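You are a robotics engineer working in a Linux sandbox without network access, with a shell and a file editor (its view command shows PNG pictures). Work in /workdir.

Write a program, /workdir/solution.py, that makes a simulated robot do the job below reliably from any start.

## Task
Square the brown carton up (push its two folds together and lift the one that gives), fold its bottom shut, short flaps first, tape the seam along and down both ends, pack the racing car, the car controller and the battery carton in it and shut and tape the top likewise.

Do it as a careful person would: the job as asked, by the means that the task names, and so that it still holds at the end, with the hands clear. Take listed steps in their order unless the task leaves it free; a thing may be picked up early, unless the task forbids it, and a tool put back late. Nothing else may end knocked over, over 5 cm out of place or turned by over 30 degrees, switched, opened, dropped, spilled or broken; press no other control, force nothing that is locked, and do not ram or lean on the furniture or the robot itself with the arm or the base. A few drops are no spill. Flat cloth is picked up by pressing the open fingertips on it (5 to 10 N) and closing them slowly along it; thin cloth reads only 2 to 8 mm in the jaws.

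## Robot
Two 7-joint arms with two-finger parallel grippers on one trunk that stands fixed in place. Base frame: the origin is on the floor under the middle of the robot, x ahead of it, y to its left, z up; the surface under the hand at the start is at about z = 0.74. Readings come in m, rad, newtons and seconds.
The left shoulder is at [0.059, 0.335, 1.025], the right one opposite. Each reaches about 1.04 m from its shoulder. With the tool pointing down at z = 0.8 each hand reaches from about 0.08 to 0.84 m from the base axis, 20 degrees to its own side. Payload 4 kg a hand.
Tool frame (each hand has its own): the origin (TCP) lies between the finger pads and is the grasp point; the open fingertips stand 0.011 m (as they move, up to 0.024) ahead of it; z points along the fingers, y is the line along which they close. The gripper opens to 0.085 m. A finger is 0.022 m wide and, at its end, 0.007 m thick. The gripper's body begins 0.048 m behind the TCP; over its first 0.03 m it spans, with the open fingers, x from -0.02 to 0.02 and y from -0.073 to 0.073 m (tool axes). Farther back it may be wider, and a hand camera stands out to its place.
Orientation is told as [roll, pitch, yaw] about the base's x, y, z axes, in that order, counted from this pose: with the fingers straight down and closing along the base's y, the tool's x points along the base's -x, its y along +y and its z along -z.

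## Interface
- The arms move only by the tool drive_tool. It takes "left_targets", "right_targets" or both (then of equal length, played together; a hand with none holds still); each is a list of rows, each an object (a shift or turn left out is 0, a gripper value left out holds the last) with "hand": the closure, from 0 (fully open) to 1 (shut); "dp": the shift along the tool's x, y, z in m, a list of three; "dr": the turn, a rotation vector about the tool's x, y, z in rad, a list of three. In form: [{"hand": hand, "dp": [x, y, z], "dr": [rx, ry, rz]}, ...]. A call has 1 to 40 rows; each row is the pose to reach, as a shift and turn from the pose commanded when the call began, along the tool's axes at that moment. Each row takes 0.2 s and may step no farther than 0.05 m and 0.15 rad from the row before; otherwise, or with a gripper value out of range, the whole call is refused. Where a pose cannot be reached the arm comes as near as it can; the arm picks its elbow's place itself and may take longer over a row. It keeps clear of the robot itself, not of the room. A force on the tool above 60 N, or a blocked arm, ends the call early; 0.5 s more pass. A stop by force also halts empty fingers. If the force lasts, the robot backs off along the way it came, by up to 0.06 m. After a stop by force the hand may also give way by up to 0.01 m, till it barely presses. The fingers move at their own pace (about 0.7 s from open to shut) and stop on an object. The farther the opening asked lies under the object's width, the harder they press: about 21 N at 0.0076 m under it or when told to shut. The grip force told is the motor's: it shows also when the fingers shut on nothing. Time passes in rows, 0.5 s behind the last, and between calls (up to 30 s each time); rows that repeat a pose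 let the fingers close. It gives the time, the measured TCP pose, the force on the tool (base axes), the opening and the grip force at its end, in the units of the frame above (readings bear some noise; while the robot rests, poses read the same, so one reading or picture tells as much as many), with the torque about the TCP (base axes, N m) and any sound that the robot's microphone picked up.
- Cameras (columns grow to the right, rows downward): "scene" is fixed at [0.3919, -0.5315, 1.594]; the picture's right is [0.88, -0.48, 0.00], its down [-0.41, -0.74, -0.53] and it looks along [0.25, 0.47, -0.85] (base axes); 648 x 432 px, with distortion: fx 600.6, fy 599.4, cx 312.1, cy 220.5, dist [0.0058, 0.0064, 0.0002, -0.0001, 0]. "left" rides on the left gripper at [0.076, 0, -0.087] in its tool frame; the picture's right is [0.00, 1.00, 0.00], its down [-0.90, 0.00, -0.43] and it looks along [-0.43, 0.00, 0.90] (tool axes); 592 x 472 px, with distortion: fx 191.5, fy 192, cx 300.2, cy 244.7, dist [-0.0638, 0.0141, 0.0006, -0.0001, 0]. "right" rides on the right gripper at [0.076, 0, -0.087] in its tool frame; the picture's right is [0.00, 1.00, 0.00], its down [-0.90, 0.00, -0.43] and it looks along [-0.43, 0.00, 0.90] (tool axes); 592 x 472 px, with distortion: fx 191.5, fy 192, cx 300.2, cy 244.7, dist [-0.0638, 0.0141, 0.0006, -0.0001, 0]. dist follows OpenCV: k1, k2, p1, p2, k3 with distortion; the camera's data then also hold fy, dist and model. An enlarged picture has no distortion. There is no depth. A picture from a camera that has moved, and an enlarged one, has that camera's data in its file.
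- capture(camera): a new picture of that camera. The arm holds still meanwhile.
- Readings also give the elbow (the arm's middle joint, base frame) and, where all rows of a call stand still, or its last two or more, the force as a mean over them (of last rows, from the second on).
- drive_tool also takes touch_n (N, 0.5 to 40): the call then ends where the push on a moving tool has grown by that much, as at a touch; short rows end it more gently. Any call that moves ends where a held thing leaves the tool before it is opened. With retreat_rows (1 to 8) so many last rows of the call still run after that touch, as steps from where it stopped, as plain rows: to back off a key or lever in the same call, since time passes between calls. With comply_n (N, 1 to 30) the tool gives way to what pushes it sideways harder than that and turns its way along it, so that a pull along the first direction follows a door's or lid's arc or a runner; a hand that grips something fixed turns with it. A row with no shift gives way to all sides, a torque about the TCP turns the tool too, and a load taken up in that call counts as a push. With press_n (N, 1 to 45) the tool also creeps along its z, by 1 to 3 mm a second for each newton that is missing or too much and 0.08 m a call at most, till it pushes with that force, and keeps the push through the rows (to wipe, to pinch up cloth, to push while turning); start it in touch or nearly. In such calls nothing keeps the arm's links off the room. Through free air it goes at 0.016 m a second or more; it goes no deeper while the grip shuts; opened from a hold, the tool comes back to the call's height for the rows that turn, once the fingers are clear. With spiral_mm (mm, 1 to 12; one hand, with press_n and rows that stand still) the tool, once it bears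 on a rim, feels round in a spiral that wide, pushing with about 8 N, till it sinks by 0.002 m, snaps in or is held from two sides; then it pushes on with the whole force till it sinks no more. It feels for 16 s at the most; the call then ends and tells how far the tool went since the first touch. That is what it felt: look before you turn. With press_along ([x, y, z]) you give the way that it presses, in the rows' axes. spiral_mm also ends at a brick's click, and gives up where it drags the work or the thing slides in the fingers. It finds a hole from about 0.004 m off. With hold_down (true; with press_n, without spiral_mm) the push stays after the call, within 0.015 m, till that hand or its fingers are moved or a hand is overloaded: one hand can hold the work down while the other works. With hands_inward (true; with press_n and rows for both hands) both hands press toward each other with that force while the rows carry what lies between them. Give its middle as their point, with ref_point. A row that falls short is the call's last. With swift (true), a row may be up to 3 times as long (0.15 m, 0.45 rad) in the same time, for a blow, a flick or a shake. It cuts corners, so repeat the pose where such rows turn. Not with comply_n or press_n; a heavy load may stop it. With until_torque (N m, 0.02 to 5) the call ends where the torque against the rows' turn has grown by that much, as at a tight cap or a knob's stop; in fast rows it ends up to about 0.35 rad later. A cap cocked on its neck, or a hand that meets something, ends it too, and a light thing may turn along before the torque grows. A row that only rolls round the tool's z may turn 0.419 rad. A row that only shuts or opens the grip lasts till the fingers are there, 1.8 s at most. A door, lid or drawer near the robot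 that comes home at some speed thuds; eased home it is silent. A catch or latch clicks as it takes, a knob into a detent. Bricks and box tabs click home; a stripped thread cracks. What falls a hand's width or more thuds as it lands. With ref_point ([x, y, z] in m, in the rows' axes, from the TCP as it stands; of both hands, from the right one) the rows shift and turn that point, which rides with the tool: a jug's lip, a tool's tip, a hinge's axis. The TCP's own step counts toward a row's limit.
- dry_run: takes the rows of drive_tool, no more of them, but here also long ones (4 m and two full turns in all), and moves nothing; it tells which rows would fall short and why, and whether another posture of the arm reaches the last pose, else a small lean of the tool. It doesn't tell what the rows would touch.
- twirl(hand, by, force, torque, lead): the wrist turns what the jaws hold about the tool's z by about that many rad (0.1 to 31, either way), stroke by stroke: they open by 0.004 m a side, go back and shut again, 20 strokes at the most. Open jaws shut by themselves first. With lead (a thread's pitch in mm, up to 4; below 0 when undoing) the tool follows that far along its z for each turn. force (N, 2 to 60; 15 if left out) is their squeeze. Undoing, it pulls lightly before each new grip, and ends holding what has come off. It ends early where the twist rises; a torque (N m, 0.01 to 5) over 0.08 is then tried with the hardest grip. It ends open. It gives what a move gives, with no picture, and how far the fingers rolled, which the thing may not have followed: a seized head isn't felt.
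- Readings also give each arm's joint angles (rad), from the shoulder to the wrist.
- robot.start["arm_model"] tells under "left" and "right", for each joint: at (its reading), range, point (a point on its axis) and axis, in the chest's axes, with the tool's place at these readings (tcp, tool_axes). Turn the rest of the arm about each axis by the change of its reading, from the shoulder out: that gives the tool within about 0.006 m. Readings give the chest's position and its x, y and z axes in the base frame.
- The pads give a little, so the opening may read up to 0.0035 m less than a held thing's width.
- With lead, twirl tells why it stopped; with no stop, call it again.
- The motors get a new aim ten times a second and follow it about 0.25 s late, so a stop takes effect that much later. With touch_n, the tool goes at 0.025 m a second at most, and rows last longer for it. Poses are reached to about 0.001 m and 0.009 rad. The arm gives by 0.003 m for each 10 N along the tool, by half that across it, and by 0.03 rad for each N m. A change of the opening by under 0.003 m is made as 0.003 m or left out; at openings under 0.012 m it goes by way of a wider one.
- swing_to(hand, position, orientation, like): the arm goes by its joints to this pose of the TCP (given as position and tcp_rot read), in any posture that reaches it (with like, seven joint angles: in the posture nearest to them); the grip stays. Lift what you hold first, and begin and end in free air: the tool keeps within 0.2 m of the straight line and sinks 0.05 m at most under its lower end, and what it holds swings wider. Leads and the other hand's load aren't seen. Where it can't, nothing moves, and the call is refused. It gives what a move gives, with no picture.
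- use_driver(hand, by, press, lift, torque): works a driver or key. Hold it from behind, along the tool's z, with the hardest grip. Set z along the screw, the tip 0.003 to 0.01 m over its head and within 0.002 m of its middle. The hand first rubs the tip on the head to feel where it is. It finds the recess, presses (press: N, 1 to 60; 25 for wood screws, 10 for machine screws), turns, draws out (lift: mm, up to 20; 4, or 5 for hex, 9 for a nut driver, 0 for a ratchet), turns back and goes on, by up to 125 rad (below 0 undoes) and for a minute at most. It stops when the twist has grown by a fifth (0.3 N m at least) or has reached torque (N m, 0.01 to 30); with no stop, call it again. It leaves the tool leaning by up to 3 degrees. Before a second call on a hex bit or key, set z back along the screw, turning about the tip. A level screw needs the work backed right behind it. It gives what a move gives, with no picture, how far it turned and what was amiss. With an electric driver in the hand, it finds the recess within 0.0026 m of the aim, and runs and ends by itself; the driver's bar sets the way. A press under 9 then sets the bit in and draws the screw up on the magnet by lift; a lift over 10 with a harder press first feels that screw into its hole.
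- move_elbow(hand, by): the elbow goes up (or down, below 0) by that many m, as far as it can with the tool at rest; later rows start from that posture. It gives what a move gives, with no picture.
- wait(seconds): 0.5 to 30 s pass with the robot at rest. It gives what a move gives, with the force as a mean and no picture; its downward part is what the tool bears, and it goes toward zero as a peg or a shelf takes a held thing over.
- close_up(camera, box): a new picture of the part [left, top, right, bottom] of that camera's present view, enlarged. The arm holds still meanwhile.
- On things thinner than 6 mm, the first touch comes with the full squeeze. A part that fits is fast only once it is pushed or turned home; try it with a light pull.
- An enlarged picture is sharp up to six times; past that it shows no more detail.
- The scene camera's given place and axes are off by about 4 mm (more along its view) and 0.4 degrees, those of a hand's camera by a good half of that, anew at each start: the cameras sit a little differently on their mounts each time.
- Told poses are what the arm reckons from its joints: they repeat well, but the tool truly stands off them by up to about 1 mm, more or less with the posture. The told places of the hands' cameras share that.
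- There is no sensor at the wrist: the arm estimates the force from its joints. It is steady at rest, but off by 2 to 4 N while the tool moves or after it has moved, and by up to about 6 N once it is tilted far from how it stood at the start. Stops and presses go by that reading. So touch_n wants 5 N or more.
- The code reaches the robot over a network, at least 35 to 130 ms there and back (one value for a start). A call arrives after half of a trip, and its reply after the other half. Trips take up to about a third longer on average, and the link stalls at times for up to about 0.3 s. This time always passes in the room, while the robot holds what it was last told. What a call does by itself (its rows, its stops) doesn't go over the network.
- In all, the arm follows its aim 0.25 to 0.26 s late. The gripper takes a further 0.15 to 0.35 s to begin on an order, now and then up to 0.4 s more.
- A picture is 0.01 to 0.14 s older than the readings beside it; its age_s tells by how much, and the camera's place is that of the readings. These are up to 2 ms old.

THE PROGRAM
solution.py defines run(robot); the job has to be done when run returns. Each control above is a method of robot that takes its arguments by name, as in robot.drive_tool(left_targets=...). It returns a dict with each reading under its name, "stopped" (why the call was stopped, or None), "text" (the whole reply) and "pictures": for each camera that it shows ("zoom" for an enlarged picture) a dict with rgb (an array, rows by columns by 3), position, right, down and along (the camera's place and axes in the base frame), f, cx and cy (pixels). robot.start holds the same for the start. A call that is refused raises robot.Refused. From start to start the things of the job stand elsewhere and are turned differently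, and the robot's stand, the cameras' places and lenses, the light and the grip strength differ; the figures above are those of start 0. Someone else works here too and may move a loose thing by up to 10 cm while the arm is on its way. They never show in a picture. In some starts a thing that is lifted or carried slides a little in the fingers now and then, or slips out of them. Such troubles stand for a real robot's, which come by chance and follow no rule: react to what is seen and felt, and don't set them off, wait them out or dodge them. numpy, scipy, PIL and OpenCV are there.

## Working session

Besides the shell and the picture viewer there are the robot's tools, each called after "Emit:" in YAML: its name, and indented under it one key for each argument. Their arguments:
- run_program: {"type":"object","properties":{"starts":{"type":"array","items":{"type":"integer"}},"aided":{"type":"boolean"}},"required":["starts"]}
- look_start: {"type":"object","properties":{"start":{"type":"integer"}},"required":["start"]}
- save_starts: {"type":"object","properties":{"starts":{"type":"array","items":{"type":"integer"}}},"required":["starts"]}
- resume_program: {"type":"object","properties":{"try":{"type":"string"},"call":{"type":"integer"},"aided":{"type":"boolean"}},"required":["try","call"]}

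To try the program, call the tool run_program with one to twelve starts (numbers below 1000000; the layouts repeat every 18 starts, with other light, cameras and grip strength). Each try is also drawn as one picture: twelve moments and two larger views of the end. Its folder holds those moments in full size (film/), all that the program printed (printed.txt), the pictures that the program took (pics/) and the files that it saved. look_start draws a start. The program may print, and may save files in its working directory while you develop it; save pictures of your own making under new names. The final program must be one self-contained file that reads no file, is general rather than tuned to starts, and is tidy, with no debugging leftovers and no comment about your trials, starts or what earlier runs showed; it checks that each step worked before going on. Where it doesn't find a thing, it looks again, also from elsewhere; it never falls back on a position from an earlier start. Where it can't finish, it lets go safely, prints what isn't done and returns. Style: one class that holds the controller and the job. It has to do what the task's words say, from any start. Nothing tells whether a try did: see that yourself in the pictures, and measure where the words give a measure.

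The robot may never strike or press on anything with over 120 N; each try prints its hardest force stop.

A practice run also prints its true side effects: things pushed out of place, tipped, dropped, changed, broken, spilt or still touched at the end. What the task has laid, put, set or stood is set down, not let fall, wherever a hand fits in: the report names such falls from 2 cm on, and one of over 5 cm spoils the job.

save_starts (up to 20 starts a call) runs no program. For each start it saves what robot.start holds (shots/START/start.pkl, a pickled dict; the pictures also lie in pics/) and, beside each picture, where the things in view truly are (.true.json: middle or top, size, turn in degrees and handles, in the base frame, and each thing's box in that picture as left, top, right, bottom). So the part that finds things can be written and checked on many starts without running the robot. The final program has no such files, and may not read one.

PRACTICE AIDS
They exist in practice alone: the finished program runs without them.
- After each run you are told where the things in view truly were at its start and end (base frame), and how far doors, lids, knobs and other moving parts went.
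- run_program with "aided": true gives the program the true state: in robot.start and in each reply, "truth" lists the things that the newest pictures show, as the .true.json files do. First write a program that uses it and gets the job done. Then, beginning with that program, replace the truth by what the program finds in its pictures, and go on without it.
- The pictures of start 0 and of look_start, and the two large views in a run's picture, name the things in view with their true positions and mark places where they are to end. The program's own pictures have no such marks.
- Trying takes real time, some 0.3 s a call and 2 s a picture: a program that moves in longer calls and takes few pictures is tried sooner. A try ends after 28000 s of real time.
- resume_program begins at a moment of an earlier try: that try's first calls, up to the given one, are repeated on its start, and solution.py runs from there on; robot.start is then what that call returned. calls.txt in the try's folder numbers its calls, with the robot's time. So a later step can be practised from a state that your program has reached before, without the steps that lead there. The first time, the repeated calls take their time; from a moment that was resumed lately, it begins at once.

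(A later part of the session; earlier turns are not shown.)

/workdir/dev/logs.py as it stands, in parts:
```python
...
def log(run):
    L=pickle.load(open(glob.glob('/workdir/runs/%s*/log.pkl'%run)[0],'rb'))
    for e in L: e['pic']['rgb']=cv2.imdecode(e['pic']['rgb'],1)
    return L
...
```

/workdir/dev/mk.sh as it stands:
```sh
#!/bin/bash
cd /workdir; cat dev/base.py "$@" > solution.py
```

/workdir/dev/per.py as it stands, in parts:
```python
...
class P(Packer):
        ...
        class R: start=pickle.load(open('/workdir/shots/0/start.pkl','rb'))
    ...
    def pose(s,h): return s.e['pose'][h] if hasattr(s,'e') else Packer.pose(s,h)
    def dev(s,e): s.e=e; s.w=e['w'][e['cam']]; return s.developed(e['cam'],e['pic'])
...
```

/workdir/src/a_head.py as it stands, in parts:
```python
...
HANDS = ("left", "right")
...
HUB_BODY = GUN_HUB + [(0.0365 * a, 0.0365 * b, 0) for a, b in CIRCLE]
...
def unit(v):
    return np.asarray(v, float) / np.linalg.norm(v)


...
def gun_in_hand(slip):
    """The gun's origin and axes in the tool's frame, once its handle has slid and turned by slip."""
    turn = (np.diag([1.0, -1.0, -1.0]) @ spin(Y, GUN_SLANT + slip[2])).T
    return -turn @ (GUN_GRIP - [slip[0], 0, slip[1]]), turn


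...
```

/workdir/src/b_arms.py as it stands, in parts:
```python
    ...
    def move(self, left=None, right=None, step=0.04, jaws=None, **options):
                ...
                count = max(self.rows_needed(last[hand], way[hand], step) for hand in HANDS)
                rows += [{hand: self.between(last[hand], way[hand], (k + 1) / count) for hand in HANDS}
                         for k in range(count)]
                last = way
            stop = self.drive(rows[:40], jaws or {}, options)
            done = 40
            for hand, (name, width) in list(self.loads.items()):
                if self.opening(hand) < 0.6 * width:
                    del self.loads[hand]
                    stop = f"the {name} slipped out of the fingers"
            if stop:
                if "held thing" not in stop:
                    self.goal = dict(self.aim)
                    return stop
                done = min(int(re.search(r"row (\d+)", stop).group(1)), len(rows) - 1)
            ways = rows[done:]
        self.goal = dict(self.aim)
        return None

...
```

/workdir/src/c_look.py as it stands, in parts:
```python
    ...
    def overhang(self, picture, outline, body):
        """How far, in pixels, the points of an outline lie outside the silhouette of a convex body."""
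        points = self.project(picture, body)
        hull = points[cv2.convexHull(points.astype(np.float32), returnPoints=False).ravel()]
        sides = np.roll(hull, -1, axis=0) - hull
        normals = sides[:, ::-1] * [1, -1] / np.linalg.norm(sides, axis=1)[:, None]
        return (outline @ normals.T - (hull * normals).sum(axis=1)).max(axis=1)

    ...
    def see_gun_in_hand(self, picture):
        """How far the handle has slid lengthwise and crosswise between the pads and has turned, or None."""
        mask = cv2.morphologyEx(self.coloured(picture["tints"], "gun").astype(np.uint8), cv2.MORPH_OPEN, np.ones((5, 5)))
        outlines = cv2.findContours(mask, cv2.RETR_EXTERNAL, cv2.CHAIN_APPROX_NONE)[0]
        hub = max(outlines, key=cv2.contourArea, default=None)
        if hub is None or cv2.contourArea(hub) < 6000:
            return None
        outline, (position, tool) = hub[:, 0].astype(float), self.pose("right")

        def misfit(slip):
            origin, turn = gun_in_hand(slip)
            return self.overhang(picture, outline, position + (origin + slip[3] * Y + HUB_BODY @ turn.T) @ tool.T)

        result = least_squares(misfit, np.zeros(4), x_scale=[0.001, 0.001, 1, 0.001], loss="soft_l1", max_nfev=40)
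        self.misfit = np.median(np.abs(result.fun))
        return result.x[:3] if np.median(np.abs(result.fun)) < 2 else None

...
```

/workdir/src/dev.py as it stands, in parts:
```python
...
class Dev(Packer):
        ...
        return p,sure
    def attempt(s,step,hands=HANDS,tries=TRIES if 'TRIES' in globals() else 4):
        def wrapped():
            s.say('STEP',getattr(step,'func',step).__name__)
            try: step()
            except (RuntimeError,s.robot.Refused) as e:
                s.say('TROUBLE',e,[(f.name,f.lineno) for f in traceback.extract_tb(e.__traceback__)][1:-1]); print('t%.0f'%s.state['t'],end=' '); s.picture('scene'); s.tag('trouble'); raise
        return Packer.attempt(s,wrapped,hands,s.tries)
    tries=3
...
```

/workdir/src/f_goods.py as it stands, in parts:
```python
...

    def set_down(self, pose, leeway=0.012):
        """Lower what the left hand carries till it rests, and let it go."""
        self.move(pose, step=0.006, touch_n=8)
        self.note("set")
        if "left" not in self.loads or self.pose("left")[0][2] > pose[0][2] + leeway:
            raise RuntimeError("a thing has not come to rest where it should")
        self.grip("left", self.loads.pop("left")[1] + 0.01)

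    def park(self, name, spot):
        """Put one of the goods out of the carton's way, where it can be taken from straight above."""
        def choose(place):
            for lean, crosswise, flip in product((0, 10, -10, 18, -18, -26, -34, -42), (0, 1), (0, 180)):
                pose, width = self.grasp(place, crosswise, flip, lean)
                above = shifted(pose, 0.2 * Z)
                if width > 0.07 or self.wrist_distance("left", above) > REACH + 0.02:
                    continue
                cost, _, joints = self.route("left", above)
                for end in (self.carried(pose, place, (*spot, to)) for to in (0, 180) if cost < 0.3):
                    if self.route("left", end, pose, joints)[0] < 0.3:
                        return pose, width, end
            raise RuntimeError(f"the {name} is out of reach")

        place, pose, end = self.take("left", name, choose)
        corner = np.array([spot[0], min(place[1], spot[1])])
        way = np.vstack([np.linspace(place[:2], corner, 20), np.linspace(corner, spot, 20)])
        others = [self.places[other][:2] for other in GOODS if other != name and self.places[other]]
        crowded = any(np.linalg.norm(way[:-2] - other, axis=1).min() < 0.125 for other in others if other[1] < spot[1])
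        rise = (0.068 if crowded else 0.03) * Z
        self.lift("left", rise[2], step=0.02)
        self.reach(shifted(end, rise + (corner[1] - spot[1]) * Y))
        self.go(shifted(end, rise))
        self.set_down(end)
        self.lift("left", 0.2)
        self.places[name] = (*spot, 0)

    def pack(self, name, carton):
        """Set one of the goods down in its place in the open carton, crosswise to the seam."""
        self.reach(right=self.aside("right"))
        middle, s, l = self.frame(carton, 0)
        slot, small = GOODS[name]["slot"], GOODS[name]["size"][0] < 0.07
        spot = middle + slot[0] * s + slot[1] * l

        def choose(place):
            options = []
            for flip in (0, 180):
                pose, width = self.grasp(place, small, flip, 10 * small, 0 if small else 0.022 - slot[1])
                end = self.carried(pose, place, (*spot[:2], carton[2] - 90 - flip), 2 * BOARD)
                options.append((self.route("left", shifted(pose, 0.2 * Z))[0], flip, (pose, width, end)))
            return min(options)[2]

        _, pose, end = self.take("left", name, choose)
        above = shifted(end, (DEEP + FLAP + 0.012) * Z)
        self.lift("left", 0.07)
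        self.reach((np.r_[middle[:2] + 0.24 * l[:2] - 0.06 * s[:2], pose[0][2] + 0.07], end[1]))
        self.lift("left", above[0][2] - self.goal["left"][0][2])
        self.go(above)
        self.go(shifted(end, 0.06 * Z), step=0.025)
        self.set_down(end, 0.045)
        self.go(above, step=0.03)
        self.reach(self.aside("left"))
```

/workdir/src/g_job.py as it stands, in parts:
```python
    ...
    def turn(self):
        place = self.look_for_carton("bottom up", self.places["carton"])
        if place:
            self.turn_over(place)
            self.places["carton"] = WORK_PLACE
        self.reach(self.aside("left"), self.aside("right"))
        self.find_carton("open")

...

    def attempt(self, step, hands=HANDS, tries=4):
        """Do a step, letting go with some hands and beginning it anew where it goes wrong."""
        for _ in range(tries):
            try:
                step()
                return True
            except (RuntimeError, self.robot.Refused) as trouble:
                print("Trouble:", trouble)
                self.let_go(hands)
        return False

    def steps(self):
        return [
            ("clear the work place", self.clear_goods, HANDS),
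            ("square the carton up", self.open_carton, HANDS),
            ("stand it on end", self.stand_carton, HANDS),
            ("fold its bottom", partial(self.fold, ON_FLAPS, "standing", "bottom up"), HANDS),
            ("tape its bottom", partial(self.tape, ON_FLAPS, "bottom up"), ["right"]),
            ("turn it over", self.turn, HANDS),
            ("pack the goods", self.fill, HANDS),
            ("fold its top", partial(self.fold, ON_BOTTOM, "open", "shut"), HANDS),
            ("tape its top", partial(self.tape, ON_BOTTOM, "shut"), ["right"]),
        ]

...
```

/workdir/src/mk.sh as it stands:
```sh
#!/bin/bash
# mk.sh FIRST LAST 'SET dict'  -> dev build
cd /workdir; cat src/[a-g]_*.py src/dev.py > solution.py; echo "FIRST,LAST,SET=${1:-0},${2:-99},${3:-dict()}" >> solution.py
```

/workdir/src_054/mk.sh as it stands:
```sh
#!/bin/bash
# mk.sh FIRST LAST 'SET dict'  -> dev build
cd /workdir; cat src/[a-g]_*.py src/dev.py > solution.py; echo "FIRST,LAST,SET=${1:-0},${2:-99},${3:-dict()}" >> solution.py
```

View /workdir/tmp/m.png

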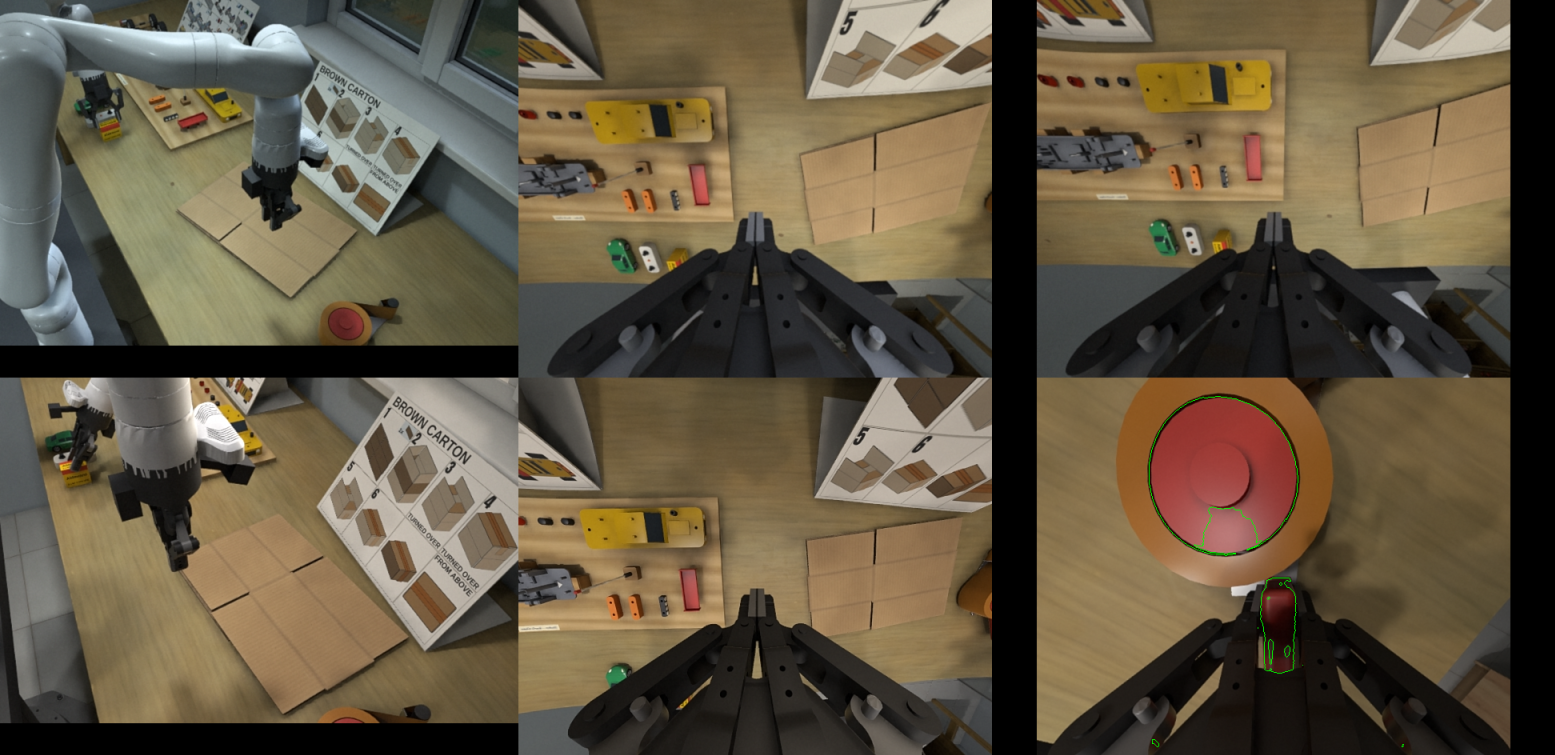

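```bash
cd /workdir && python3 - <<'EOF'
def sub(f,a,b):
    t=open('src/'+f).read(); assert t.count(a)>=1,(f,a); open('src/'+f,'w').write(t.replace(a,b,1))
sub('c_look.py','''        hub = max(outlines, key=cv2.contourArea, default=None)
        if hub is None or cv2.contourArea(hub) < 6000:
            return None
        outline, (position, tool) = hub[:, 0].astype(float), self.pose("right")
''','''        hub = max(outlines, key=cv2.contourArea, default=None)
        if hub is None or cv2.contourArea(hub) < 4000:
            return None
        hull, (position, tool) = cv2.convexHull(hub), self.pose("right")
        outline = np.array([pixel for pixel in hub[:, 0].tolist()
                            if cv2.pointPolygonTest(hull, pixel, True) < 1.2 and pixel[1] > 1], float)
''')
sub('c_look.py','''            return self.overhang(picture, outline, position + (origin + slip[3] * Y + HUB_BODY @ turn.T) @ tool.T)

        result = least_squares(misfit, np.zeros(4), x_scale=[0.001, 0.001, 1, 0.001], loss="soft_l1", max_nfev=40)
''','''            return self.overhang(picture, outline, position + (origin + slip[3] * Y + HUB_BODY @ turn.T) @ tool.T)

        result = least_squares(misfit, np.zeros(4), x_scale=[0.001, 0.001, 1, 0.001], loss="soft_l1", max_nfev=60)
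''')
sub('b_arms.py','''                    del self.loads[hand]
''','''                    del self.loads[hand]
                    self.places[name] = (*self.pose(hand)[0][:2], 0)
''')
sub('f_goods.py','''    def set_down(self, pose, leeway=0.012):''','''    def set_down(self, pose):''')
sub('f_goods.py','''        if "left" not in self.loads or self.pose("left")[0][2] > pose[0][2] + leeway:
            raise RuntimeError("a thing has not come to rest where it should")
''','''        if "left" not in self.loads:
            raise RuntimeError("a thing slipped out of the fingers on its way down")
''')
sub('f_goods.py','self.set_down(end, 0.045)','self.set_down(end)')
sub('g_job.py','''    def attempt(self, step, hands=HANDS, tries=4):''','''    def attempt(self, step, tries, hands=HANDS):''')
t=open('src/g_job.py').read()
for a,b in (('self.clear_goods, HANDS','self.clear_goods, 10'),('self.open_carton, HANDS','self.open_carton, 4'),('self.stand_carton, HANDS','self.stand_carton, 3'),('"bottom up"), HANDS','"bottom up"), 3'),('"bottom up"), ["right"]','"bottom up"), 6, ["right"]'),('self.turn, HANDS','self.turn, 3'),('self.fill, HANDS','self.fill, 10'),('"shut"), HANDS','"shut"), 3'),('"shut"), ["right"]','"shut"), 6, ["right"]')):
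    assert a in t; t=t.replace(a,b)
open('src/g_job.py','w').write(t)
sub('dev.py',"def attempt(s,step,hands=HANDS,tries=TRIES if 'TRIES' in globals() else 4):","def attempt(s,step,tries,hands=HANDS):")
sub('dev.py',"Packer.attempt(s,wrapped,hands,s.tries)","Packer.attempt(s,wrapped,min(tries,s.tries),hands)")
sub('dev.py',"tries=3\n","tries=10\n")
EOF
cat > tmp/t2.py <<'EOF'
import sys; sys.path.insert(0,'/workdir/dev')
from per import *
for run in sys.argv[1:]:
    L=log(run); s=P(L)
    for e in L:
        if e['tag']=='inhand':
            pic=s.dev(e); r=s.see_gun_in_hand(pic); g=e['truth'].get('red tape gun'); p,R=e['pose']['right']
            if not g: print(r,s.misfit); continue
            c=R.T@(np.array(g['centre'])-p); u=unit(R.T@(np.array(g['centre'])-g['handles'][0]))
            print(r if r is None else '%s %s'%(r*[1e3,1e3,1],(gun_in_hand(r)[0]-c)*1e3),'%.2f %.1f'%(s.misfit,math.degrees(math.atan2(u[2],u[0]))-16))
EOF
python3 tmp/t2.py 058_start0 058_start3 058_start13; grep -h -A100 open_carton runs/058_start3/dev.txt | cut -c1-150 | head -30
```

```text
[ 0.9 -0.3  1.1] [-2.3  0.1 -1.3] 0.40 0.3
[ 0.1 -1.   0.8] [-1.9  0.1 -1. ] 0.38 0.2
[ 0.1 -1.2  0.6] [-2.3 -0.4 -1.1] 0.54 0.3
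[ 0.8 -1.2  0.7] [-2.7  0.5 -0.8] 0.41 -0.0
[ 0.5 -1.6  0.5] [-2.   0.3 -0.6] 0.37 0.2
[ 0.1 -2.4  0.1] [-3.  -0.  -0.4] 0.41 0.3
[ 0.9 -2.4 -0.5] [-2.1  1.  -1. ] 0.54 0.2
[ 1.9 -2.5 -0.9] [-1.4 -0.  -0.6] 0.51 -0.0
[ 1.4 -2.  -0.7] [-1.8  0.4 -0.8] 0.54 0.1
t135 STEP open_carton
t140 see #23 flat 0.600 -0.249 105 True err [-2.1 -0.9 -0.6] sc 1.20 [ 5.  7. 12. 12.] -1.3 [0.07999999821186066, 0.33000001311302185] 
t144 see #24 flat 0.600 -0.249 105 True err [-2.2 -1.7 -0.6] sc 1.31 [ 5. 12. 12. 12.] -1.5 [0.009999999776482582, 0.3400000035762787] 
t161 see #25 flat 0.473 -0.197 92 True err [-0.2  3.5  0.2] sc 1.16 [ 3.  7. 12. 12.] 0.8 [0.029999999329447746, 0.3799999952316284] 
t169    squeeze L [-5.9 37.  12.8] R [  3.  -37.    0.5] w 61.1 85.8 
t174   STOP [('square_up', 828)] stopped in row 23 (left hand): the held thing
t201 see #26 lying 0.471 -0.108 91 True err [-0.5  0.8 -0.3] sc 1.45 [ 8.  9. 12. 12.] 0.8 wall 91 z 0.828 
t201 STEP stand_carton
t202 see #27 lying 0.471 -0.107 91 True err [-0.6  1.2 -0.2] sc 1.45 [ 5. 11. 12. 12.] 0.9 wall 91 z 0.828 
t215    squeeze L [ 2.1 22.1 -1.9] R [  5.3 -25.1   3.2] w 62.4 62.1 
t224   STOP [('stand_up', 858)] stopped in row 5 (left hand): the held thing 
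t231 see #28 standing 0.503 -0.138 91 True err [-0.2  1.3  0.1] sc 1.47 [ 7. 12. 12. 12.] 0.1 wall 90 z 0.876 
t231 STEP fold
t232 see #29 standing 0.503 -0.138 91 True err [0.2 0.6 0.3] sc 1.47 [12. 12. 12. 12.] 0.0 wall 90 z 0.876 
t240    pinch L [ 0.5 -1.1 -0.5] R [-0.8  0.1 -0.3] w 3.5 0.0 
t253 see #30 standing 0.498 -0.139 19 True err [0.5 0.3 0.2] sc 1.49 [10. 12. 12. 12.] 0.3 wall 90 z 0.876 
t276    r71 L [1.2 0.5 2.7] R [ 2.1 -3.7 12.8] w 85.1 0.0 
t280    r90 L [ 0.6 -1.1 -1. ] R [ 2.5  0.4 13.6] w 85.1 0.0 
t291    held L [-1.1  1.9 19. ] R [ 1.6 -4.1 13.8] w 51.2 0.0 
t298 see #31 bottom up 0.495 -0.131 22 True err [1.  0.9 0.1] sc 1.11 [ 5. 11. 12. 12.] -0.2 wall 88 z 0.876 
t298 STEP tape
t303 see #32 gun 0.542 -0.634 23 err [-0.8 -1.3 -0.2] mis 0.8
t305    hover [95.3  0.5] L [ 1.1 -1.2 17. ] R [ 1.2 -0.1 -0.8] w 51.5 51.5 
t305 hover #33 tape gun True err [-0.8 -1.3 -0.2]
t310    took L [ 1.  -1.1 17.1] R [-0.2 -1.4  2.3] w 51.5 22.1 
t310 inhand #34 None mis 3.1 
t310 TROUBLE the tape gun does not show in the hand [('tape', 1229)]
t318 STEP tape
t320 see #36 gun 0.544 -0.634 23 err [-1.1 -0.7  0.4] mis 0.8
t324    hover [95.9  0.7] L [ 0.9 -1.2 16.8] R [ 0.9 -0.3 -0.5] w 51.5 51.5 
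```

```bash
cd /workdir && src/mk.sh 0 99
```

```text
(no output)
```

Emit:
run_program:
  starts: [2,3,13,4,6,7]
  aided: true

```text
start 2: the program ran to its end; ended at 717 s after 349 calls; force stops 0; side effects: none; picture: runs/059_start2/film.png
truly, at the start (base frame, m): racing car middle [0.537, 0.05, 0.758], turned -73.0 degrees; brown carton inside top [0.585, -0.181, 0.828], turned -99.0 degrees; car controller middle [0.688, 0.058, 0.756], turned -138.0 degrees; battery carton middle [0.421, -0.045, 0.766], turned -109.0 degrees; spoiler middle [0.615, 0.205, 0.771], turned -90.0 degrees; brown carton back bottom flap middle [0.511, -0.341, 0.752], turned to 0.0 degrees (shut 90.0, open 0.0); brown carton back wall middle [0.604, -0.355, 0.752], turned to 178.0 degrees (shut 90.0, open 0.0); lamp bar middle [0.57, 0.278, 0.76], turned -90.0 degrees; red tape gun middle [0.578, -0.612, 0.769], turned 36.0 degrees; brown carton left bottom flap middle [0.546, -0.139, 0.749], turned to 0.0 degrees (shut 90.0, open 0.0); brown carton back top flap middle [0.696, -0.369, 0.752], turned to 0.0 degrees (shut 90.0, open 0.0); aerial tube middle [0.65, 0.335, 0.818], turned -90.0 degrees; bumper middle [0.57, 0.342, 0.762], turned -90.0 degrees; brown carton left wall middle [0.635, -0.153, 0.749], turned to 2.0 degrees (shut 90.0, open 0.0); truck body middle [0.743, 0.285, 0.784], turned -90.0 degrees; brown carton front bottom flap middle [0.537, -0.173, 0.742], turned to 0.0 degrees (shut 90.0, open 0.0)
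truly, at the end (base frame, m): brown carton middle [0.462, -0.065, 0.792], turned 19.0 degrees; battery carton middle [0.383, 0.49, 0.766], turned 0.0 degrees; red tape gun middle [0.581, -0.61, 0.769], turned 37.0 degrees; lamp bar middle [0.57, 0.278, 0.76], turned -90.0 degrees; spoiler middle [0.615, 0.205, 0.771], turned -90.0 degrees; bumper middle [0.57, 0.342, 0.762], turned -90.0 degrees; brown carton back top flap middle [0.511, -0.186, 0.843], turned to 90.2 degrees (shut 90.0, open 0.0); brown carton back wall middle [0.525, -0.227, 0.792], turned to 92.2 degrees (shut 90.0, open 0.0); aerial tube middle [0.65, 0.335, 0.818], turned -90.0 degrees; brown carton left top flap middle [0.419, -0.17, 0.839], turned to 90.0 degrees (shut 90.0, open 0.0); bumper middle [0.57, 0.392, 0.762], turned -90.0 degrees; brown carton front top flap middle [0.477, -0.105, 0.843], turned to 90.3 degrees (shut 90.0, open 0.0); brown carton left wall middle [0.379, -0.186, 0.792], turned to 87.8 degrees (shut 90.0, open 0.0); brown carton right top flap middle [0.569, -0.121, 0.839], turned to 90.0 degrees (shut 90.0, open 0.0)
truly, parts that move: brown carton back bottom flap turns from 90 (shut) to 0 (open) degrees: 0 at the start, -1.5 to 90.3 on the way, 90 at the end; brown carton back wall turns from 90 (shut) to 0 (open) degrees: 178 at the start, 46 to 178 on the way, 92.2 at the end; brown carton left bottom flap turns from 90 (shut) to 0 (open) degrees: 0 at the start, 0 to 90.6 on the way, 89.7 at the end; brown carton back top flap turns from 90 (shut) to 0 (open) degrees: 0 at the start, -1.9 to 90.3 on the way, 90.2 at the end; brown carton left wall turns from 90 (shut) to 0 (open) degrees: 2 at the start, 2 to 134 on the way, 87.8 at the end; brown carton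 front bottom flap turns from 90 (shut) to 0 (open) degrees: 0 at the start, -1.5 to 90.3 on the way, 90 at the end; brown carton front top flap turns from 90 (shut) to 0 (open) degrees: 0 at the start, 0 to 90.3 on the way, 90.3 at the end; brown carton left top flap turns from 90 (shut) to 0 (open) degrees: 0 at the start, 0 to 96.2 on the way, 90 at the end
t62 Trouble: a move ended early: the racing car slipped out of the fingers
t448 Trouble: a move ended early: left hand out of reach, approached as far as the arm can: row 2 (row 2: joint 1 at its end (1 is at the shoulder); short by 0.026 m and 0.0 rad)
t478 Trouble: a move ended early: left hand out of reach, approached as far as the arm can: row 5 (row 5: joint 1 at its end (1 is at the shoulder); short by 0.034 m and 0.0 rad)
The carton is packed and taped.
t717

start 3: the program ran to its end; ended at 399 s after 181 calls; force stops 0; side effects: none; picture: runs/059_start3/film.png
truly, at the start (base frame, m): brown carton middle [0.578, -0.166, 0.742], turned -74.0 degrees; racing car middle [0.471, 0.037, 0.758], turned 15.0 degrees; brown carton inside top [0.535, -0.178, 0.828], turned -74.0 degrees; car controller middle [0.657, 0.078, 0.756], turned 9.0 degrees; battery carton middle [0.759, 0.078, 0.766], turned -78.0 degrees; spoiler middle [0.615, 0.205, 0.771], turned -90.0 degrees; brown carton left bottom flap middle [0.482, -0.157, 0.749], turned to 0.0 degrees (shut 90.0, open 0.0); brown carton front bottom flap middle [0.488, -0.191, 0.742], turned to 0.0 degrees (shut 90.0, open 0.0); lamp bar middle [0.57, 0.278, 0.76], turned -90.0 degrees; brown carton left wall middle [0.569, -0.132, 0.749], turned to 2.0 degrees (shut 90.0, open 0.0); brown carton back bottom flap middle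 [0.535, -0.355, 0.752], turned to 0.0 degrees (shut 90.0, open 0.0); bumper middle [0.57, 0.342, 0.762], turned -90.0 degrees; aerial tube middle [0.65, 0.335, 0.818], turned -90.0 degrees; brown carton right bottom flap middle [0.548, -0.388, 0.745], turned to -0.0 degrees (shut 90.0, open 0.0); brown carton back wall middle [0.625, -0.329, 0.752], turned to 178.0 degrees (shut 90.0, open 0.0); bumper middle [0.57, 0.392, 0.762], turned -90.0 degrees
truly, at the end (base frame, m): brown carton middle [0.501, -0.047, 0.876], turned -161.0 degrees; racing car middle [0.381, 0.492, 0.758], turned 0.0 degrees; car controller middle [0.375, 0.401, 0.756], turned 0.0 degrees; battery carton middle [0.375, 0.311, 0.766], turned 180.0 degrees; brown carton front bottom flap middle [0.501, -0.047, 0.97], turned to -0.1 degrees (shut 90.0, open 0.0); brown carton back bottom flap middle [0.549, -0.206, 0.97], turned to 9.9 degrees (shut 90.0, open 0.0); brown carton back wall middle [0.552, -0.213, 0.876], turned to 92.3 degrees (shut 90.0, open 0.0); red tape gun middle [0.543, -0.633, 0.769], turned 23.0 degrees; brown carton right bottom flap middle [0.453, -0.157, 0.925], turned to 87.9 degrees (shut 90.0, open 0.0); lamp bar middle [0.57, 0.278, 0.76], turned -90.0 degrees; spoiler middle [0.615, 0.205, 0.771], turned -90.0 degrees; brown carton right wall middle [0.411, -0.17, 0.876], turned to 87.7 degrees (shut 90.0, open 0.0); bumper middle [0.57, 0.342, 0.762], turned -90.0 degrees; aerial tube middle [0.65, 0.335, 0.818], turned -90.0 degrees; bumper middle [0.57, 0.392, 0.762], turned -90.0 degrees; brown carton left bottom flap middle [0.605, -0.102, 0.942], turned to 64.3 degrees (shut 90.0, open 0.0)
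truly, parts that move: brown carton left bottom flap turns from 90 (shut) to 0 (open) degrees: 0 at the start, 0 to 91.1 on the way, 64.3 at the end; brown carton front bottom flap turns from 90 (shut) to 0 (open) degrees: 0 at the start, -1.5 to 0.2 on the way, -0.1 at the end; brown carton left wall turns from 90 (shut) to 0 (open) degrees: 2 at the start, 2 to 133.2 on the way, 87.7 at the end; brown carton back bottom flap turns from 90 (shut) to 0 (open) degrees: 0 at the start, -1.3 to 49.1 on the way, 9.9 at the end; brown carton right bottom flap turns from 90 (shut) to 0 (open) degrees: -0 at the start, -0 to 97.8 on the way, 87.9 at the end; brown carton back wall turns from 90 (shut) to 0 (open) degrees: 178 at the start, 46.8 to 178 on the way, 92.3 at the end; brown carton right wall turns from 90 (shut) to 0 (open) degrees: 2 at the start, 2 to 133.2 on the way, 87.7 at the end; brown carton back top flap turns from 90 (shut) to 0 (open) degrees: 0 at the start, -1.9 to 16.1 on the way, 4.3 at the end
t276 Trouble: the carton is not to be seen bottom up
t359 Trouble: the carton is not to be seen standing
t388 Trouble: the carton is not to be seen standing
Not done: fold its bottom, tape its bottom, turn it over, pack the goods, fold its top, tape its top
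t399

start 13: the program ran to its end; ended at 753 s after 406 calls; force stops 0; side effects: parcel car was dropped, not set down; racing car was let fall 15 cm into its place; picture: runs/059_start13/film.png
truly, at the start (base frame, m): brown carton middle [0.652, -0.14, 0.742], turned -82.0 degrees; racing car middle [0.596, 0.073, 0.758], turned 126.0 degrees; brown carton inside top [0.608, -0.146, 0.828], turned -82.0 degrees; car controller middle [0.718, 0.102, 0.756], turned 115.0 degrees; battery carton middle [0.861, 0.111, 0.766], turned 143.0 degrees; brown carton back bottom flap middle [0.584, -0.321, 0.752], turned to 0.0 degrees (shut 90.0, open 0.0); brown carton front bottom flap middle [0.559, -0.153, 0.742], turned to 0.0 degrees (shut 90.0, open 0.0); brown carton left bottom flap middle [0.558, -0.118, 0.749], turned to 0.0 degrees (shut 90.0, open 0.0); brown carton right bottom flap middle [0.593, -0.356, 0.745], turned to -0.0 degrees (shut 90.0, open 0.0); brown carton back wall middle [0.677, -0.308, 0.752], turned to 178.0 degrees (shut 90.0, open 0.0); brown carton left wall middle [0.647, -0.105, 0.749], turned to 2.0 degrees (shut 90.0, open 0.0); brown carton right wall middle [0.682, -0.343, 0.745], turned to 2.0 degrees (shut 90.0, open 0.0); spoiler middle [0.665, 0.255, 0.771], turned -90.0 degrees; lamp bar middle [0.62, 0.328, 0.76], turned -90.0 degrees; brown carton back top flap middle [0.77, -0.294, 0.752], turned to 0.0 degrees (shut 90.0, open 0.0); brown carton left top flap middle [0.736, -0.092, 0.749], turned to 0.0 degrees (shut 90.0, open 0.0)
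truly, at the end (base frame, m): brown carton middle [0.472, -0.059, 0.792], turned 18.0 degrees; racing car middle [0.411, 0.023, 0.758], turned 18.0 degrees; car controller middle [0.376, 0.399, 0.756], turned 0.0 degrees; battery carton middle [0.377, 0.309, 0.766], turned 0.0 degrees; brown carton back top flap middle [0.522, -0.224, 0.886], turned to 1.4 degrees (shut 90.0, open 0.0); brown carton front top flap middle [0.472, -0.058, 0.886], turned to -0.7 degrees (shut 90.0, open 0.0); red tape gun middle [0.589, -0.566, 0.769], turned 28.0 degrees; brown carton left top flap middle [0.381, -0.179, 0.882], turned to 0.0 degrees (shut 90.0, open 0.0); brown carton back wall middle [0.522, -0.225, 0.792], turned to 89.0 degrees (shut 90.0, open 0.0); brown carton left wall middle [0.381, -0.179, 0.792], turned to 91.0 degrees (shut 90.0, open 0.0); brown carton right top flap middle [0.613, -0.105, 0.882], turned to -0.0 degrees (shut 90.0, open 0.0); bumper middle [0.62, 0.442, 0.762], turned -90.0 degrees
truly, parts that move: brown carton back bottom flap turns from 90 (shut) to 0 (open) degrees: 0 at the start, 0 to 90.3 on the way, 90.1 at the end; brown carton front bottom flap turns from 90 (shut) to 0 (open) degrees: 0 at the start, -1.5 to 90.3 on the way, 90.2 at the end; brown carton left bottom flap turns from 90 (shut) to 0 (open) degrees: 0 at the start, 0 to 91.8 on the way, 89.9 at the end; brown carton right bottom flap turns from 90 (shut) to 0 (open) degrees: -0 at the start, -0 to 97.9 on the way, 89.9 at the end; brown carton back wall turns from 90 (shut) to 0 (open) degrees: 178 at the start, 45.9 to 178 on the way, 89 at the end; brown carton left wall turns from 90 (shut) to 0 (open) degrees: 2 at the start, 2 to 134.1 on the way, 91 at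 the end; brown carton right wall turns from 90 (shut) to 0 (open) degrees: 2 at the start, 2 to 134.1 on the way, 91 at the end; brown carton back top flap turns from 90 (shut) to 0 (open) degrees: 0 at the start, -2.3 to 4 on the way, 1.4 at the end
t26 Trouble: a move ended early: the racing car slipped out of the fingers
t379 Trouble: the tape does not cover the seam and both ends
t550 Trouble: a move ended early: left hand out of reach, approached as far as the arm can: row 2 (row 2: joint 1 at its end (1 is at the shoulder); short by 0.024 m and 0.0 rad)
t590 Trouble: a move ended early: the racing car slipped out of the fingers
t620 Trouble: a move ended early: left hand out of reach, approached as far as the arm can: row 2 (row 2: joint 1 at its end (1 is at the shoulder); short by 0.026 m and 0.0 rad)
t640 Trouble: a move ended early: left hand out of reach, approached as far as the arm can: row 3 (row 3: joint 1 at its end (1 is at the shoulder); short by 0.006 m and 0.0 rad)
t656 Trouble: a move ended early: left hand out of reach, approached as far as the arm can: row 3 (row 3: joint 1 at its end (1 is at the shoulder); short by 0.007 m and 0.0 rad)
t672 Trouble: a move ended early: left hand out of reach, approached as far as the arm can: row 3 (row 3: joint 1 at its end (1 is at the shoulder); short by 0.005 m and 0.0 rad)
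t690 Trouble: a move ended early: left hand out of reach, approached as far as the arm can: row 3 (row 3: joint 1 at its end (1 is at the shoulder); short by 0.007 m and 0.0 rad)
t707 Trouble: a move ended early: left hand out of reach, approached as far as the arm can: row 3 (row 3: joint 1 at its end (1 is at the shoulder); short by 0.008 m and 0.0 rad)
t723 Trouble: a move ended early: left hand out of reach, approached as far as the arm can: row 3 (row 3: joint 1 at its end (1 is at the shoulder); short by 0.006 m and 0.0 rad)
t743 Trouble: a move ended early: left hand out of reach, approached as far as the arm can: row 1 (row 1: joint 1 at its end (1 is at the shoulder); short by 0.006 m and 0.122 rad)
Not done: pack the goods, fold its top, tape its top
t752

start 4: the program ran to its end; ended at 737 s after 342 calls; force stops 0; side effects: none; picture: runs/059_start4/film.png
truly, at the start (base frame, m): brown carton middle [0.619, -0.157, 0.742], turned -102.0 degrees; racing car middle [0.516, 0.039, 0.758], turned -170.0 degrees; brown carton inside top [0.575, -0.148, 0.828], turned -102.0 degrees; car controller middle [0.652, 0.093, 0.756], turned 15.0 degrees; battery carton middle [0.813, 0.122, 0.766], turned 119.0 degrees; spoiler middle [0.615, 0.255, 0.771], turned -90.0 degrees; brown carton back bottom flap middle [0.492, -0.304, 0.752], turned to 0.0 degrees (shut 90.0, open 0.0); brown carton right bottom flap middle [0.488, -0.339, 0.745], turned to -0.0 degrees (shut 90.0, open 0.0); lamp bar middle [0.57, 0.328, 0.76], turned -90.0 degrees; brown carton back wall middle [0.583, -0.323, 0.752], turned to 178.0 degrees (shut 90.0, open 0.0); brown carton left bottom flap middle [0.538, -0.104, 0.749], turned to 0.0 degrees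 (shut 90.0, open 0.0); brown carton right wall middle [0.576, -0.358, 0.745], turned to 2.0 degrees (shut 90.0, open 0.0); aerial tube middle [0.65, 0.385, 0.818], turned -90.0 degrees; brown carton left wall middle [0.626, -0.123, 0.749], turned to 2.0 degrees (shut 90.0, open 0.0); bumper middle [0.57, 0.392, 0.762], turned -90.0 degrees; brown carton front bottom flap middle [0.527, -0.137, 0.742], turned to 0.0 degrees (shut 90.0, open 0.0)
truly, at the end (base frame, m): brown carton middle [0.462, -0.061, 0.792], turned 19.0 degrees; red tape gun middle [0.52, -0.524, 0.769], turned -3.0 degrees; spoiler middle [0.615, 0.255, 0.771], turned -90.0 degrees; lamp bar middle [0.57, 0.328, 0.76], turned -90.0 degrees; brown carton back top flap middle [0.504, -0.185, 0.843], turned to 90.3 degrees (shut 90.0, open 0.0); brown carton back wall middle [0.518, -0.225, 0.792], turned to 89.7 degrees (shut 90.0, open 0.0); brown carton left top flap middle [0.416, -0.169, 0.839], turned to 90.0 degrees (shut 90.0, open 0.0); bumper middle [0.57, 0.392, 0.762], turned -90.0 degrees; brown carton front top flap middle [0.477, -0.102, 0.843], turned to 90.3 degrees (shut 90.0, open 0.0); aerial tube middle [0.65, 0.385, 0.818], turned -90.0 degrees; brown carton left wall middle [0.375, -0.183, 0.792], turned to 90.3 degrees (shut 90.0, open 0.0); bumper middle [0.57, 0.442, 0.762], turned -90.0 degrees; brown carton right top flap middle [0.564, -0.117, 0.839], turned to 90.0 degrees (shut 90.0, open 0.0)
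truly, parts that move: brown carton back bottom flap turns from 90 (shut) to 0 (open) degrees: 0 at the start, -1.1 to 90.3 on the way, 90 at the end; brown carton right bottom flap turns from 90 (shut) to 0 (open) degrees: -0 at the start, -0 to 97.1 on the way, 89.7 at the end; brown carton back wall turns from 90 (shut) to 0 (open) degrees: 178 at the start, 45.7 to 178 on the way, 89.7 at the end; brown carton left bottom flap turns from 90 (shut) to 0 (open) degrees: 0 at the start, 0 to 90.5 on the way, 89.7 at the end; brown carton right wall turns from 90 (shut) to 0 (open) degrees: 2 at the start, 2 to 134.3 on the way, 90.3 at the end; brown carton left wall turns from 90 (shut) to 0 (open) degrees: 2 at the start, 2 to 134.3 on the way, 90.3 at the end; brown carton front bottom flap turns from 90 (shut) to 0 (open) degrees: 0 at the start, -1.5 to 90.3 on the way, 90 at the end; brown carton back top flap turns from 90 (shut) to 0 (open) degrees: 0 at the start, -2.3 to 90.3 on the way, 90.3 at the end
t52 Trouble: a move ended early: the car controller slipped out of the fingers
t531 Trouble: a move ended early: the battery carton slipped out of the fingers
The carton is packed and taped.
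t737

start 6: the program ran to its end; ended at 663 s after 352 calls; force stops 0; side effects: none; picture: runs/059_start6/film.png
truly, at the start (base frame, m): brown carton middle [0.485, -0.186, 0.742], turned -138.0 degrees; racing car middle [0.453, 0.103, 0.758], turned 137.0 degrees; brown carton inside top [0.456, -0.152, 0.828], turned -138.0 degrees; car controller middle [0.568, 0.074, 0.756], turned -101.0 degrees; battery carton middle [0.674, 0.051, 0.766], turned -16.0 degrees; brown carton left top flap middle [0.572, -0.229, 0.749], turned to 0.0 degrees (shut 90.0, open 0.0); brown carton front top flap middle [0.548, -0.255, 0.742], turned to 0.0 degrees (shut 90.0, open 0.0); brown carton left wall middle [0.512, -0.162, 0.749], turned to 2.0 degrees (shut 90.0, open 0.0); brown carton back top flap middle [0.422, -0.369, 0.752], turned to 0.0 degrees (shut 90.0, open 0.0); spoiler middle [0.565, 0.255, 0.771], turned -90.0 degrees; brown carton back wall middle [0.359, -0.299, 0.752], turned to 178.0 degrees (shut 90.0, open 0.0); brown carton left bottom flap middle [0.452, -0.095, 0.749], turned to 0.0 degrees (shut 90.0, open 0.0); brown carton front bottom flap middle [0.423, -0.116, 0.742], turned to 0.0 degrees (shut 90.0, open 0.0); brown carton back bottom flap middle [0.296, -0.229, 0.752], turned to 0.0 degrees (shut 90.0, open 0.0); lamp bar middle [0.52, 0.328, 0.76], turned -90.0 degrees; brown carton right bottom flap middle [0.273, -0.256, 0.745], turned to -0.0 degrees (shut 90.0, open 0.0)
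truly, at the end (base frame, m): brown carton middle [0.466, -0.059, 0.876], turned -155.0 degrees; brown carton inside top [0.503, -0.138, 0.921], turned -155.0 degrees; battery carton middle [0.376, 0.311, 0.766], turned -180.0 degrees; brown carton back wall middle [0.535, -0.219, 0.876], turned to 92.1 degrees (shut 90.0, open 0.0); red tape gun middle [0.576, -0.462, 0.767], turned 35.0 degrees; brown carton back bottom flap middle [0.516, -0.18, 0.927], turned to 90.2 degrees (shut 90.0, open 0.0); brown carton right bottom flap middle [0.43, -0.174, 0.923], turned to 89.9 degrees (shut 90.0, open 0.0); spoiler middle [0.565, 0.255, 0.771], turned -90.0 degrees; lamp bar middle [0.52, 0.328, 0.76], turned -90.0 degrees; brown carton right wall middle [0.39, -0.191, 0.876], turned to 87.9 degrees (shut 90.0, open 0.0); brown carton front bottom flap middle [0.485, -0.099, 0.927], turned to 90.2 degrees (shut 90.0, open 0.0); aerial tube middle [0.6, 0.385, 0.818], turned -90.0 degrees; bumper middle [0.52, 0.392, 0.762], turned -90.0 degrees; brown carton left bottom flap middle [0.571, -0.105, 0.923], turned to 89.9 degrees (shut 90.0, open 0.0); brown carton back top flap middle [0.534, -0.218, 0.783], turned to 1.4 degrees (shut 90.0, open 0.0); bumper middle [0.52, 0.442, 0.762], turned -90.0 degrees
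truly, parts that move: brown carton left top flap turns from 90 (shut) to 0 (open) degrees: 0 at the start, 0 to 0 on the way, 0 at the end; brown carton front top flap turns from 90 (shut) to 0 (open) degrees: 0 at the start, -1 to 6.1 on the way, 0.5 at the end; brown carton left wall turns from 90 (shut) to 0 (open) degrees: 2 at the start, 2 to 133.9 on the way, 87.9 at the end; brown carton back top flap turns from 90 (shut) to 0 (open) degrees: 0 at the start, -2 to 3.2 on the way, 1.4 at the end; brown carton back wall turns from 90 (shut) to 0 (open) degrees: 178 at the start, 46.1 to 178 on the way, 92.1 at the end; brown carton left bottom flap turns from 90 (shut) to 0 (open) degrees: 0 at the start, 0 to 90.8 on the way, 89.9 at the end; brown carton front bottom flap turns from 90 (shut) to 0 (open) degrees: 0 at the start, -1.5 to 90.3 on the way, 90.2 at the end; brown carton back bottom flap turns from 90 (shut) to 0 (open) degrees: 0 at the start, -1.1 to 90.3 on the way, 90.2 at the end
t338 Trouble: the tape does not cover the seam and both ends
t435 Trouble: the tape does not cover the seam and both ends
t534 Trouble: the tape does not cover the seam and both ends
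t603 Trouble: a move ended early: the tape gun slipped out of the fingers
t631 Trouble: the tape gun is not to be seen
t649 Trouble: the tape gun is not to be seen
Not done: tape its bottom, turn it over, pack the goods, fold its top, tape its top
t663

start 7: the program ran to its end; ended at 646 s after 348 calls; force stops 0; side effects: parcel car was dropped, not set down; racing car was let fall 16 cm into its place; picture: runs/059_start7/film.png
truly, at the start (base frame, m): racing car middle [0.557, 0.139, 0.758], turned 8.0 degrees; brown carton inside top [0.525, -0.042, 0.828], turned -139.0 degrees; car controller middle [0.733, 0.003, 0.756], turned 105.0 degrees; battery carton middle [0.844, 0.135, 0.766], turned 151.0 degrees; brown carton back top flap middle [0.487, -0.258, 0.752], turned to 0.0 degrees (shut 90.0, open 0.0); brown carton back wall middle [0.426, -0.187, 0.752], turned to 178.0 degrees (shut 90.0, open 0.0); brown carton right top flap middle [0.458, -0.278, 0.745], turned to -0.0 degrees (shut 90.0, open 0.0); brown carton right wall middle [0.399, -0.21, 0.745], turned to 2.0 degrees (shut 90.0, open 0.0); brown carton front top flap middle [0.616, -0.147, 0.742], turned to 0.0 degrees (shut 90.0, open 0.0); spoiler middle [0.665, 0.255, 0.771], turned -90.0 degrees; brown carton left top flap middle [0.64, -0.121, 0.749], turned to 0.0 degrees (shut 90.0, open 0.0); brown carton left wall middle [0.581, -0.053, 0.749], turned to 2.0 degrees (shut 90.0, open 0.0); brown carton back bottom flap middle [0.364, -0.116, 0.752], turned to 0.0 degrees (shut 90.0, open 0.0); lamp bar middle [0.62, 0.328, 0.76], turned -90.0 degrees; brown carton right bottom flap middle [0.34, -0.142, 0.745], turned to -0.0 degrees (shut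 90.0, open 0.0); brown carton front bottom flap middle [0.493, -0.005, 0.742], turned to 0.0 degrees (shut 90.0, open 0.0)
truly, at the end (base frame, m): brown carton middle [0.473, -0.057, 0.792], turned 19.0 degrees; racing car middle [0.408, 0.046, 0.758], turned 6.0 degrees; car controller middle [0.375, 0.4, 0.756], turned 0.0 degrees; battery carton middle [0.374, 0.31, 0.766], turned 1.0 degrees; brown carton back top flap middle [0.532, -0.219, 0.886], turned to 1.2 degrees (shut 90.0, open 0.0); brown carton front top flap middle [0.472, -0.056, 0.886], turned to -1.1 degrees (shut 90.0, open 0.0); brown carton left top flap middle [0.387, -0.178, 0.882], turned to 0.0 degrees (shut 90.0, open 0.0); red tape gun middle [0.62, -0.578, 0.769], turned 9.0 degrees; brown carton back wall middle [0.533, -0.22, 0.792], turned to 91.6 degrees (shut 90.0, open 0.0); lamp bar middle [0.62, 0.328, 0.76], turned -90.0 degrees; spoiler middle [0.665, 0.255, 0.771], turned -90.0 degrees; bumper middle [0.62, 0.392, 0.762], turned -90.0 degrees; brown carton left wall middle [0.387, -0.178, 0.792], turned to 88.4 degrees (shut 90.0, open 0.0); brown carton right top flap middle [0.618, -0.099, 0.882], turned to 0.0 degrees (shut 90.0, open 0.0); aerial tube middle [0.7, 0.385, 0.818], turned -90.0 degrees; bumper middle [0.62, 0.442, 0.762], turned -90.0 degrees
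truly, parts that move: brown carton back top flap turns from 90 (shut) to 0 (open) degrees: 0 at the start, -1.4 to 6.1 on the way, 1.2 at the end; brown carton back wall turns from 90 (shut) to 0 (open) degrees: 178 at the start, 46.8 to 178 on the way, 91.6 at the end; brown carton right top flap turns from 90 (shut) to 0 (open) degrees: -0 at the start, -0 to 0.1 on the way, 0 at the end; brown carton right wall turns from 90 (shut) to 0 (open) degrees: 2 at the start, 2 to 133.2 on the way, 88.4 at the end; brown carton front top flap turns from 90 (shut) to 0 (open) degrees: 0 at the start, -1.5 to 6.3 on the way, -1.1 at the end; brown carton left top flap turns from 90 (shut) to 0 (open) degrees: 0 at the start, 0 to 0 on the way, 0 at the end; brown carton left wall turns from 90 (shut) to 0 (open) degrees: 2 at the start, 2 to 133.2 on the way, 88.4 at the end; brown carton back bottom flap turns from 90 (shut) to 0 (open) degrees: 0 at the start, -1.5 to 90.3 on the way, 90.2 at the end
t424 Trouble: a move ended early: left hand out of reach, approached as far as the arm can: row 2 (row 2: joint 1 at its end (1 is at the shoulder); short by 0.024 m and 0.0 rad)
t460 Trouble: a move ended early: left hand out of reach, approached as far as the arm can: row 2 (row 2: joint 1 at its end (1 is at the shoulder); short by 0.009 m and 0.0 rad)
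t482 Trouble: a move ended early: left hand out of reach, approached as far as the arm can: row 3 (row 3: joint 1 at its end (1 is at the shoulder); short by 0.014 m and 0.0 rad)
t505 Trouble: a move ended early: left hand out of reach, approached as far as the arm can: row 2 (row 2: joint 1 at its end (1 is at the shoulder); short by 0.009 m and 0.0 rad)
t527 Trouble: a move ended early: left hand out of reach, approached as far as the arm can: row 2 (row 2: joint 1 at its end (1 is at the shoulder); short by 0.009 m and 0.0 rad)
t547 Trouble: a move ended early: left hand out of reach, approached as far as the arm can: row 2 (row 2: joint 1 at its end (1 is at the shoulder); short by 0.004 m and 0.0 rad)
t569 Trouble: a move ended early: left hand out of reach, approached as far as the arm can: row 2 (row 2: joint 1 at its end (1 is at the shoulder); short by 0.014 m and 0.0 rad)
t591 Trouble: a move ended early: left hand out of reach, approached as far as the arm can: row 3 (row 3: joint 1 at its end (1 is at the shoulder); short by 0.017 m and 0.017 rad)
t613 Trouble: a move ended early: left hand out of reach, approached as far as the arm can: row 2 (row 2: joint 1 at its end (1 is at the shoulder); short by 0.006 m and 0.0 rad)
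t635 Trouble: a move ended early: left hand out of reach, approached as far as the arm can: row 3 (row 3: joint 1 at its end (1 is at the shoulder); short by 0.017 m and 0.0 rad)
Not done: pack the goods, fold its top, tape its top
t646
```

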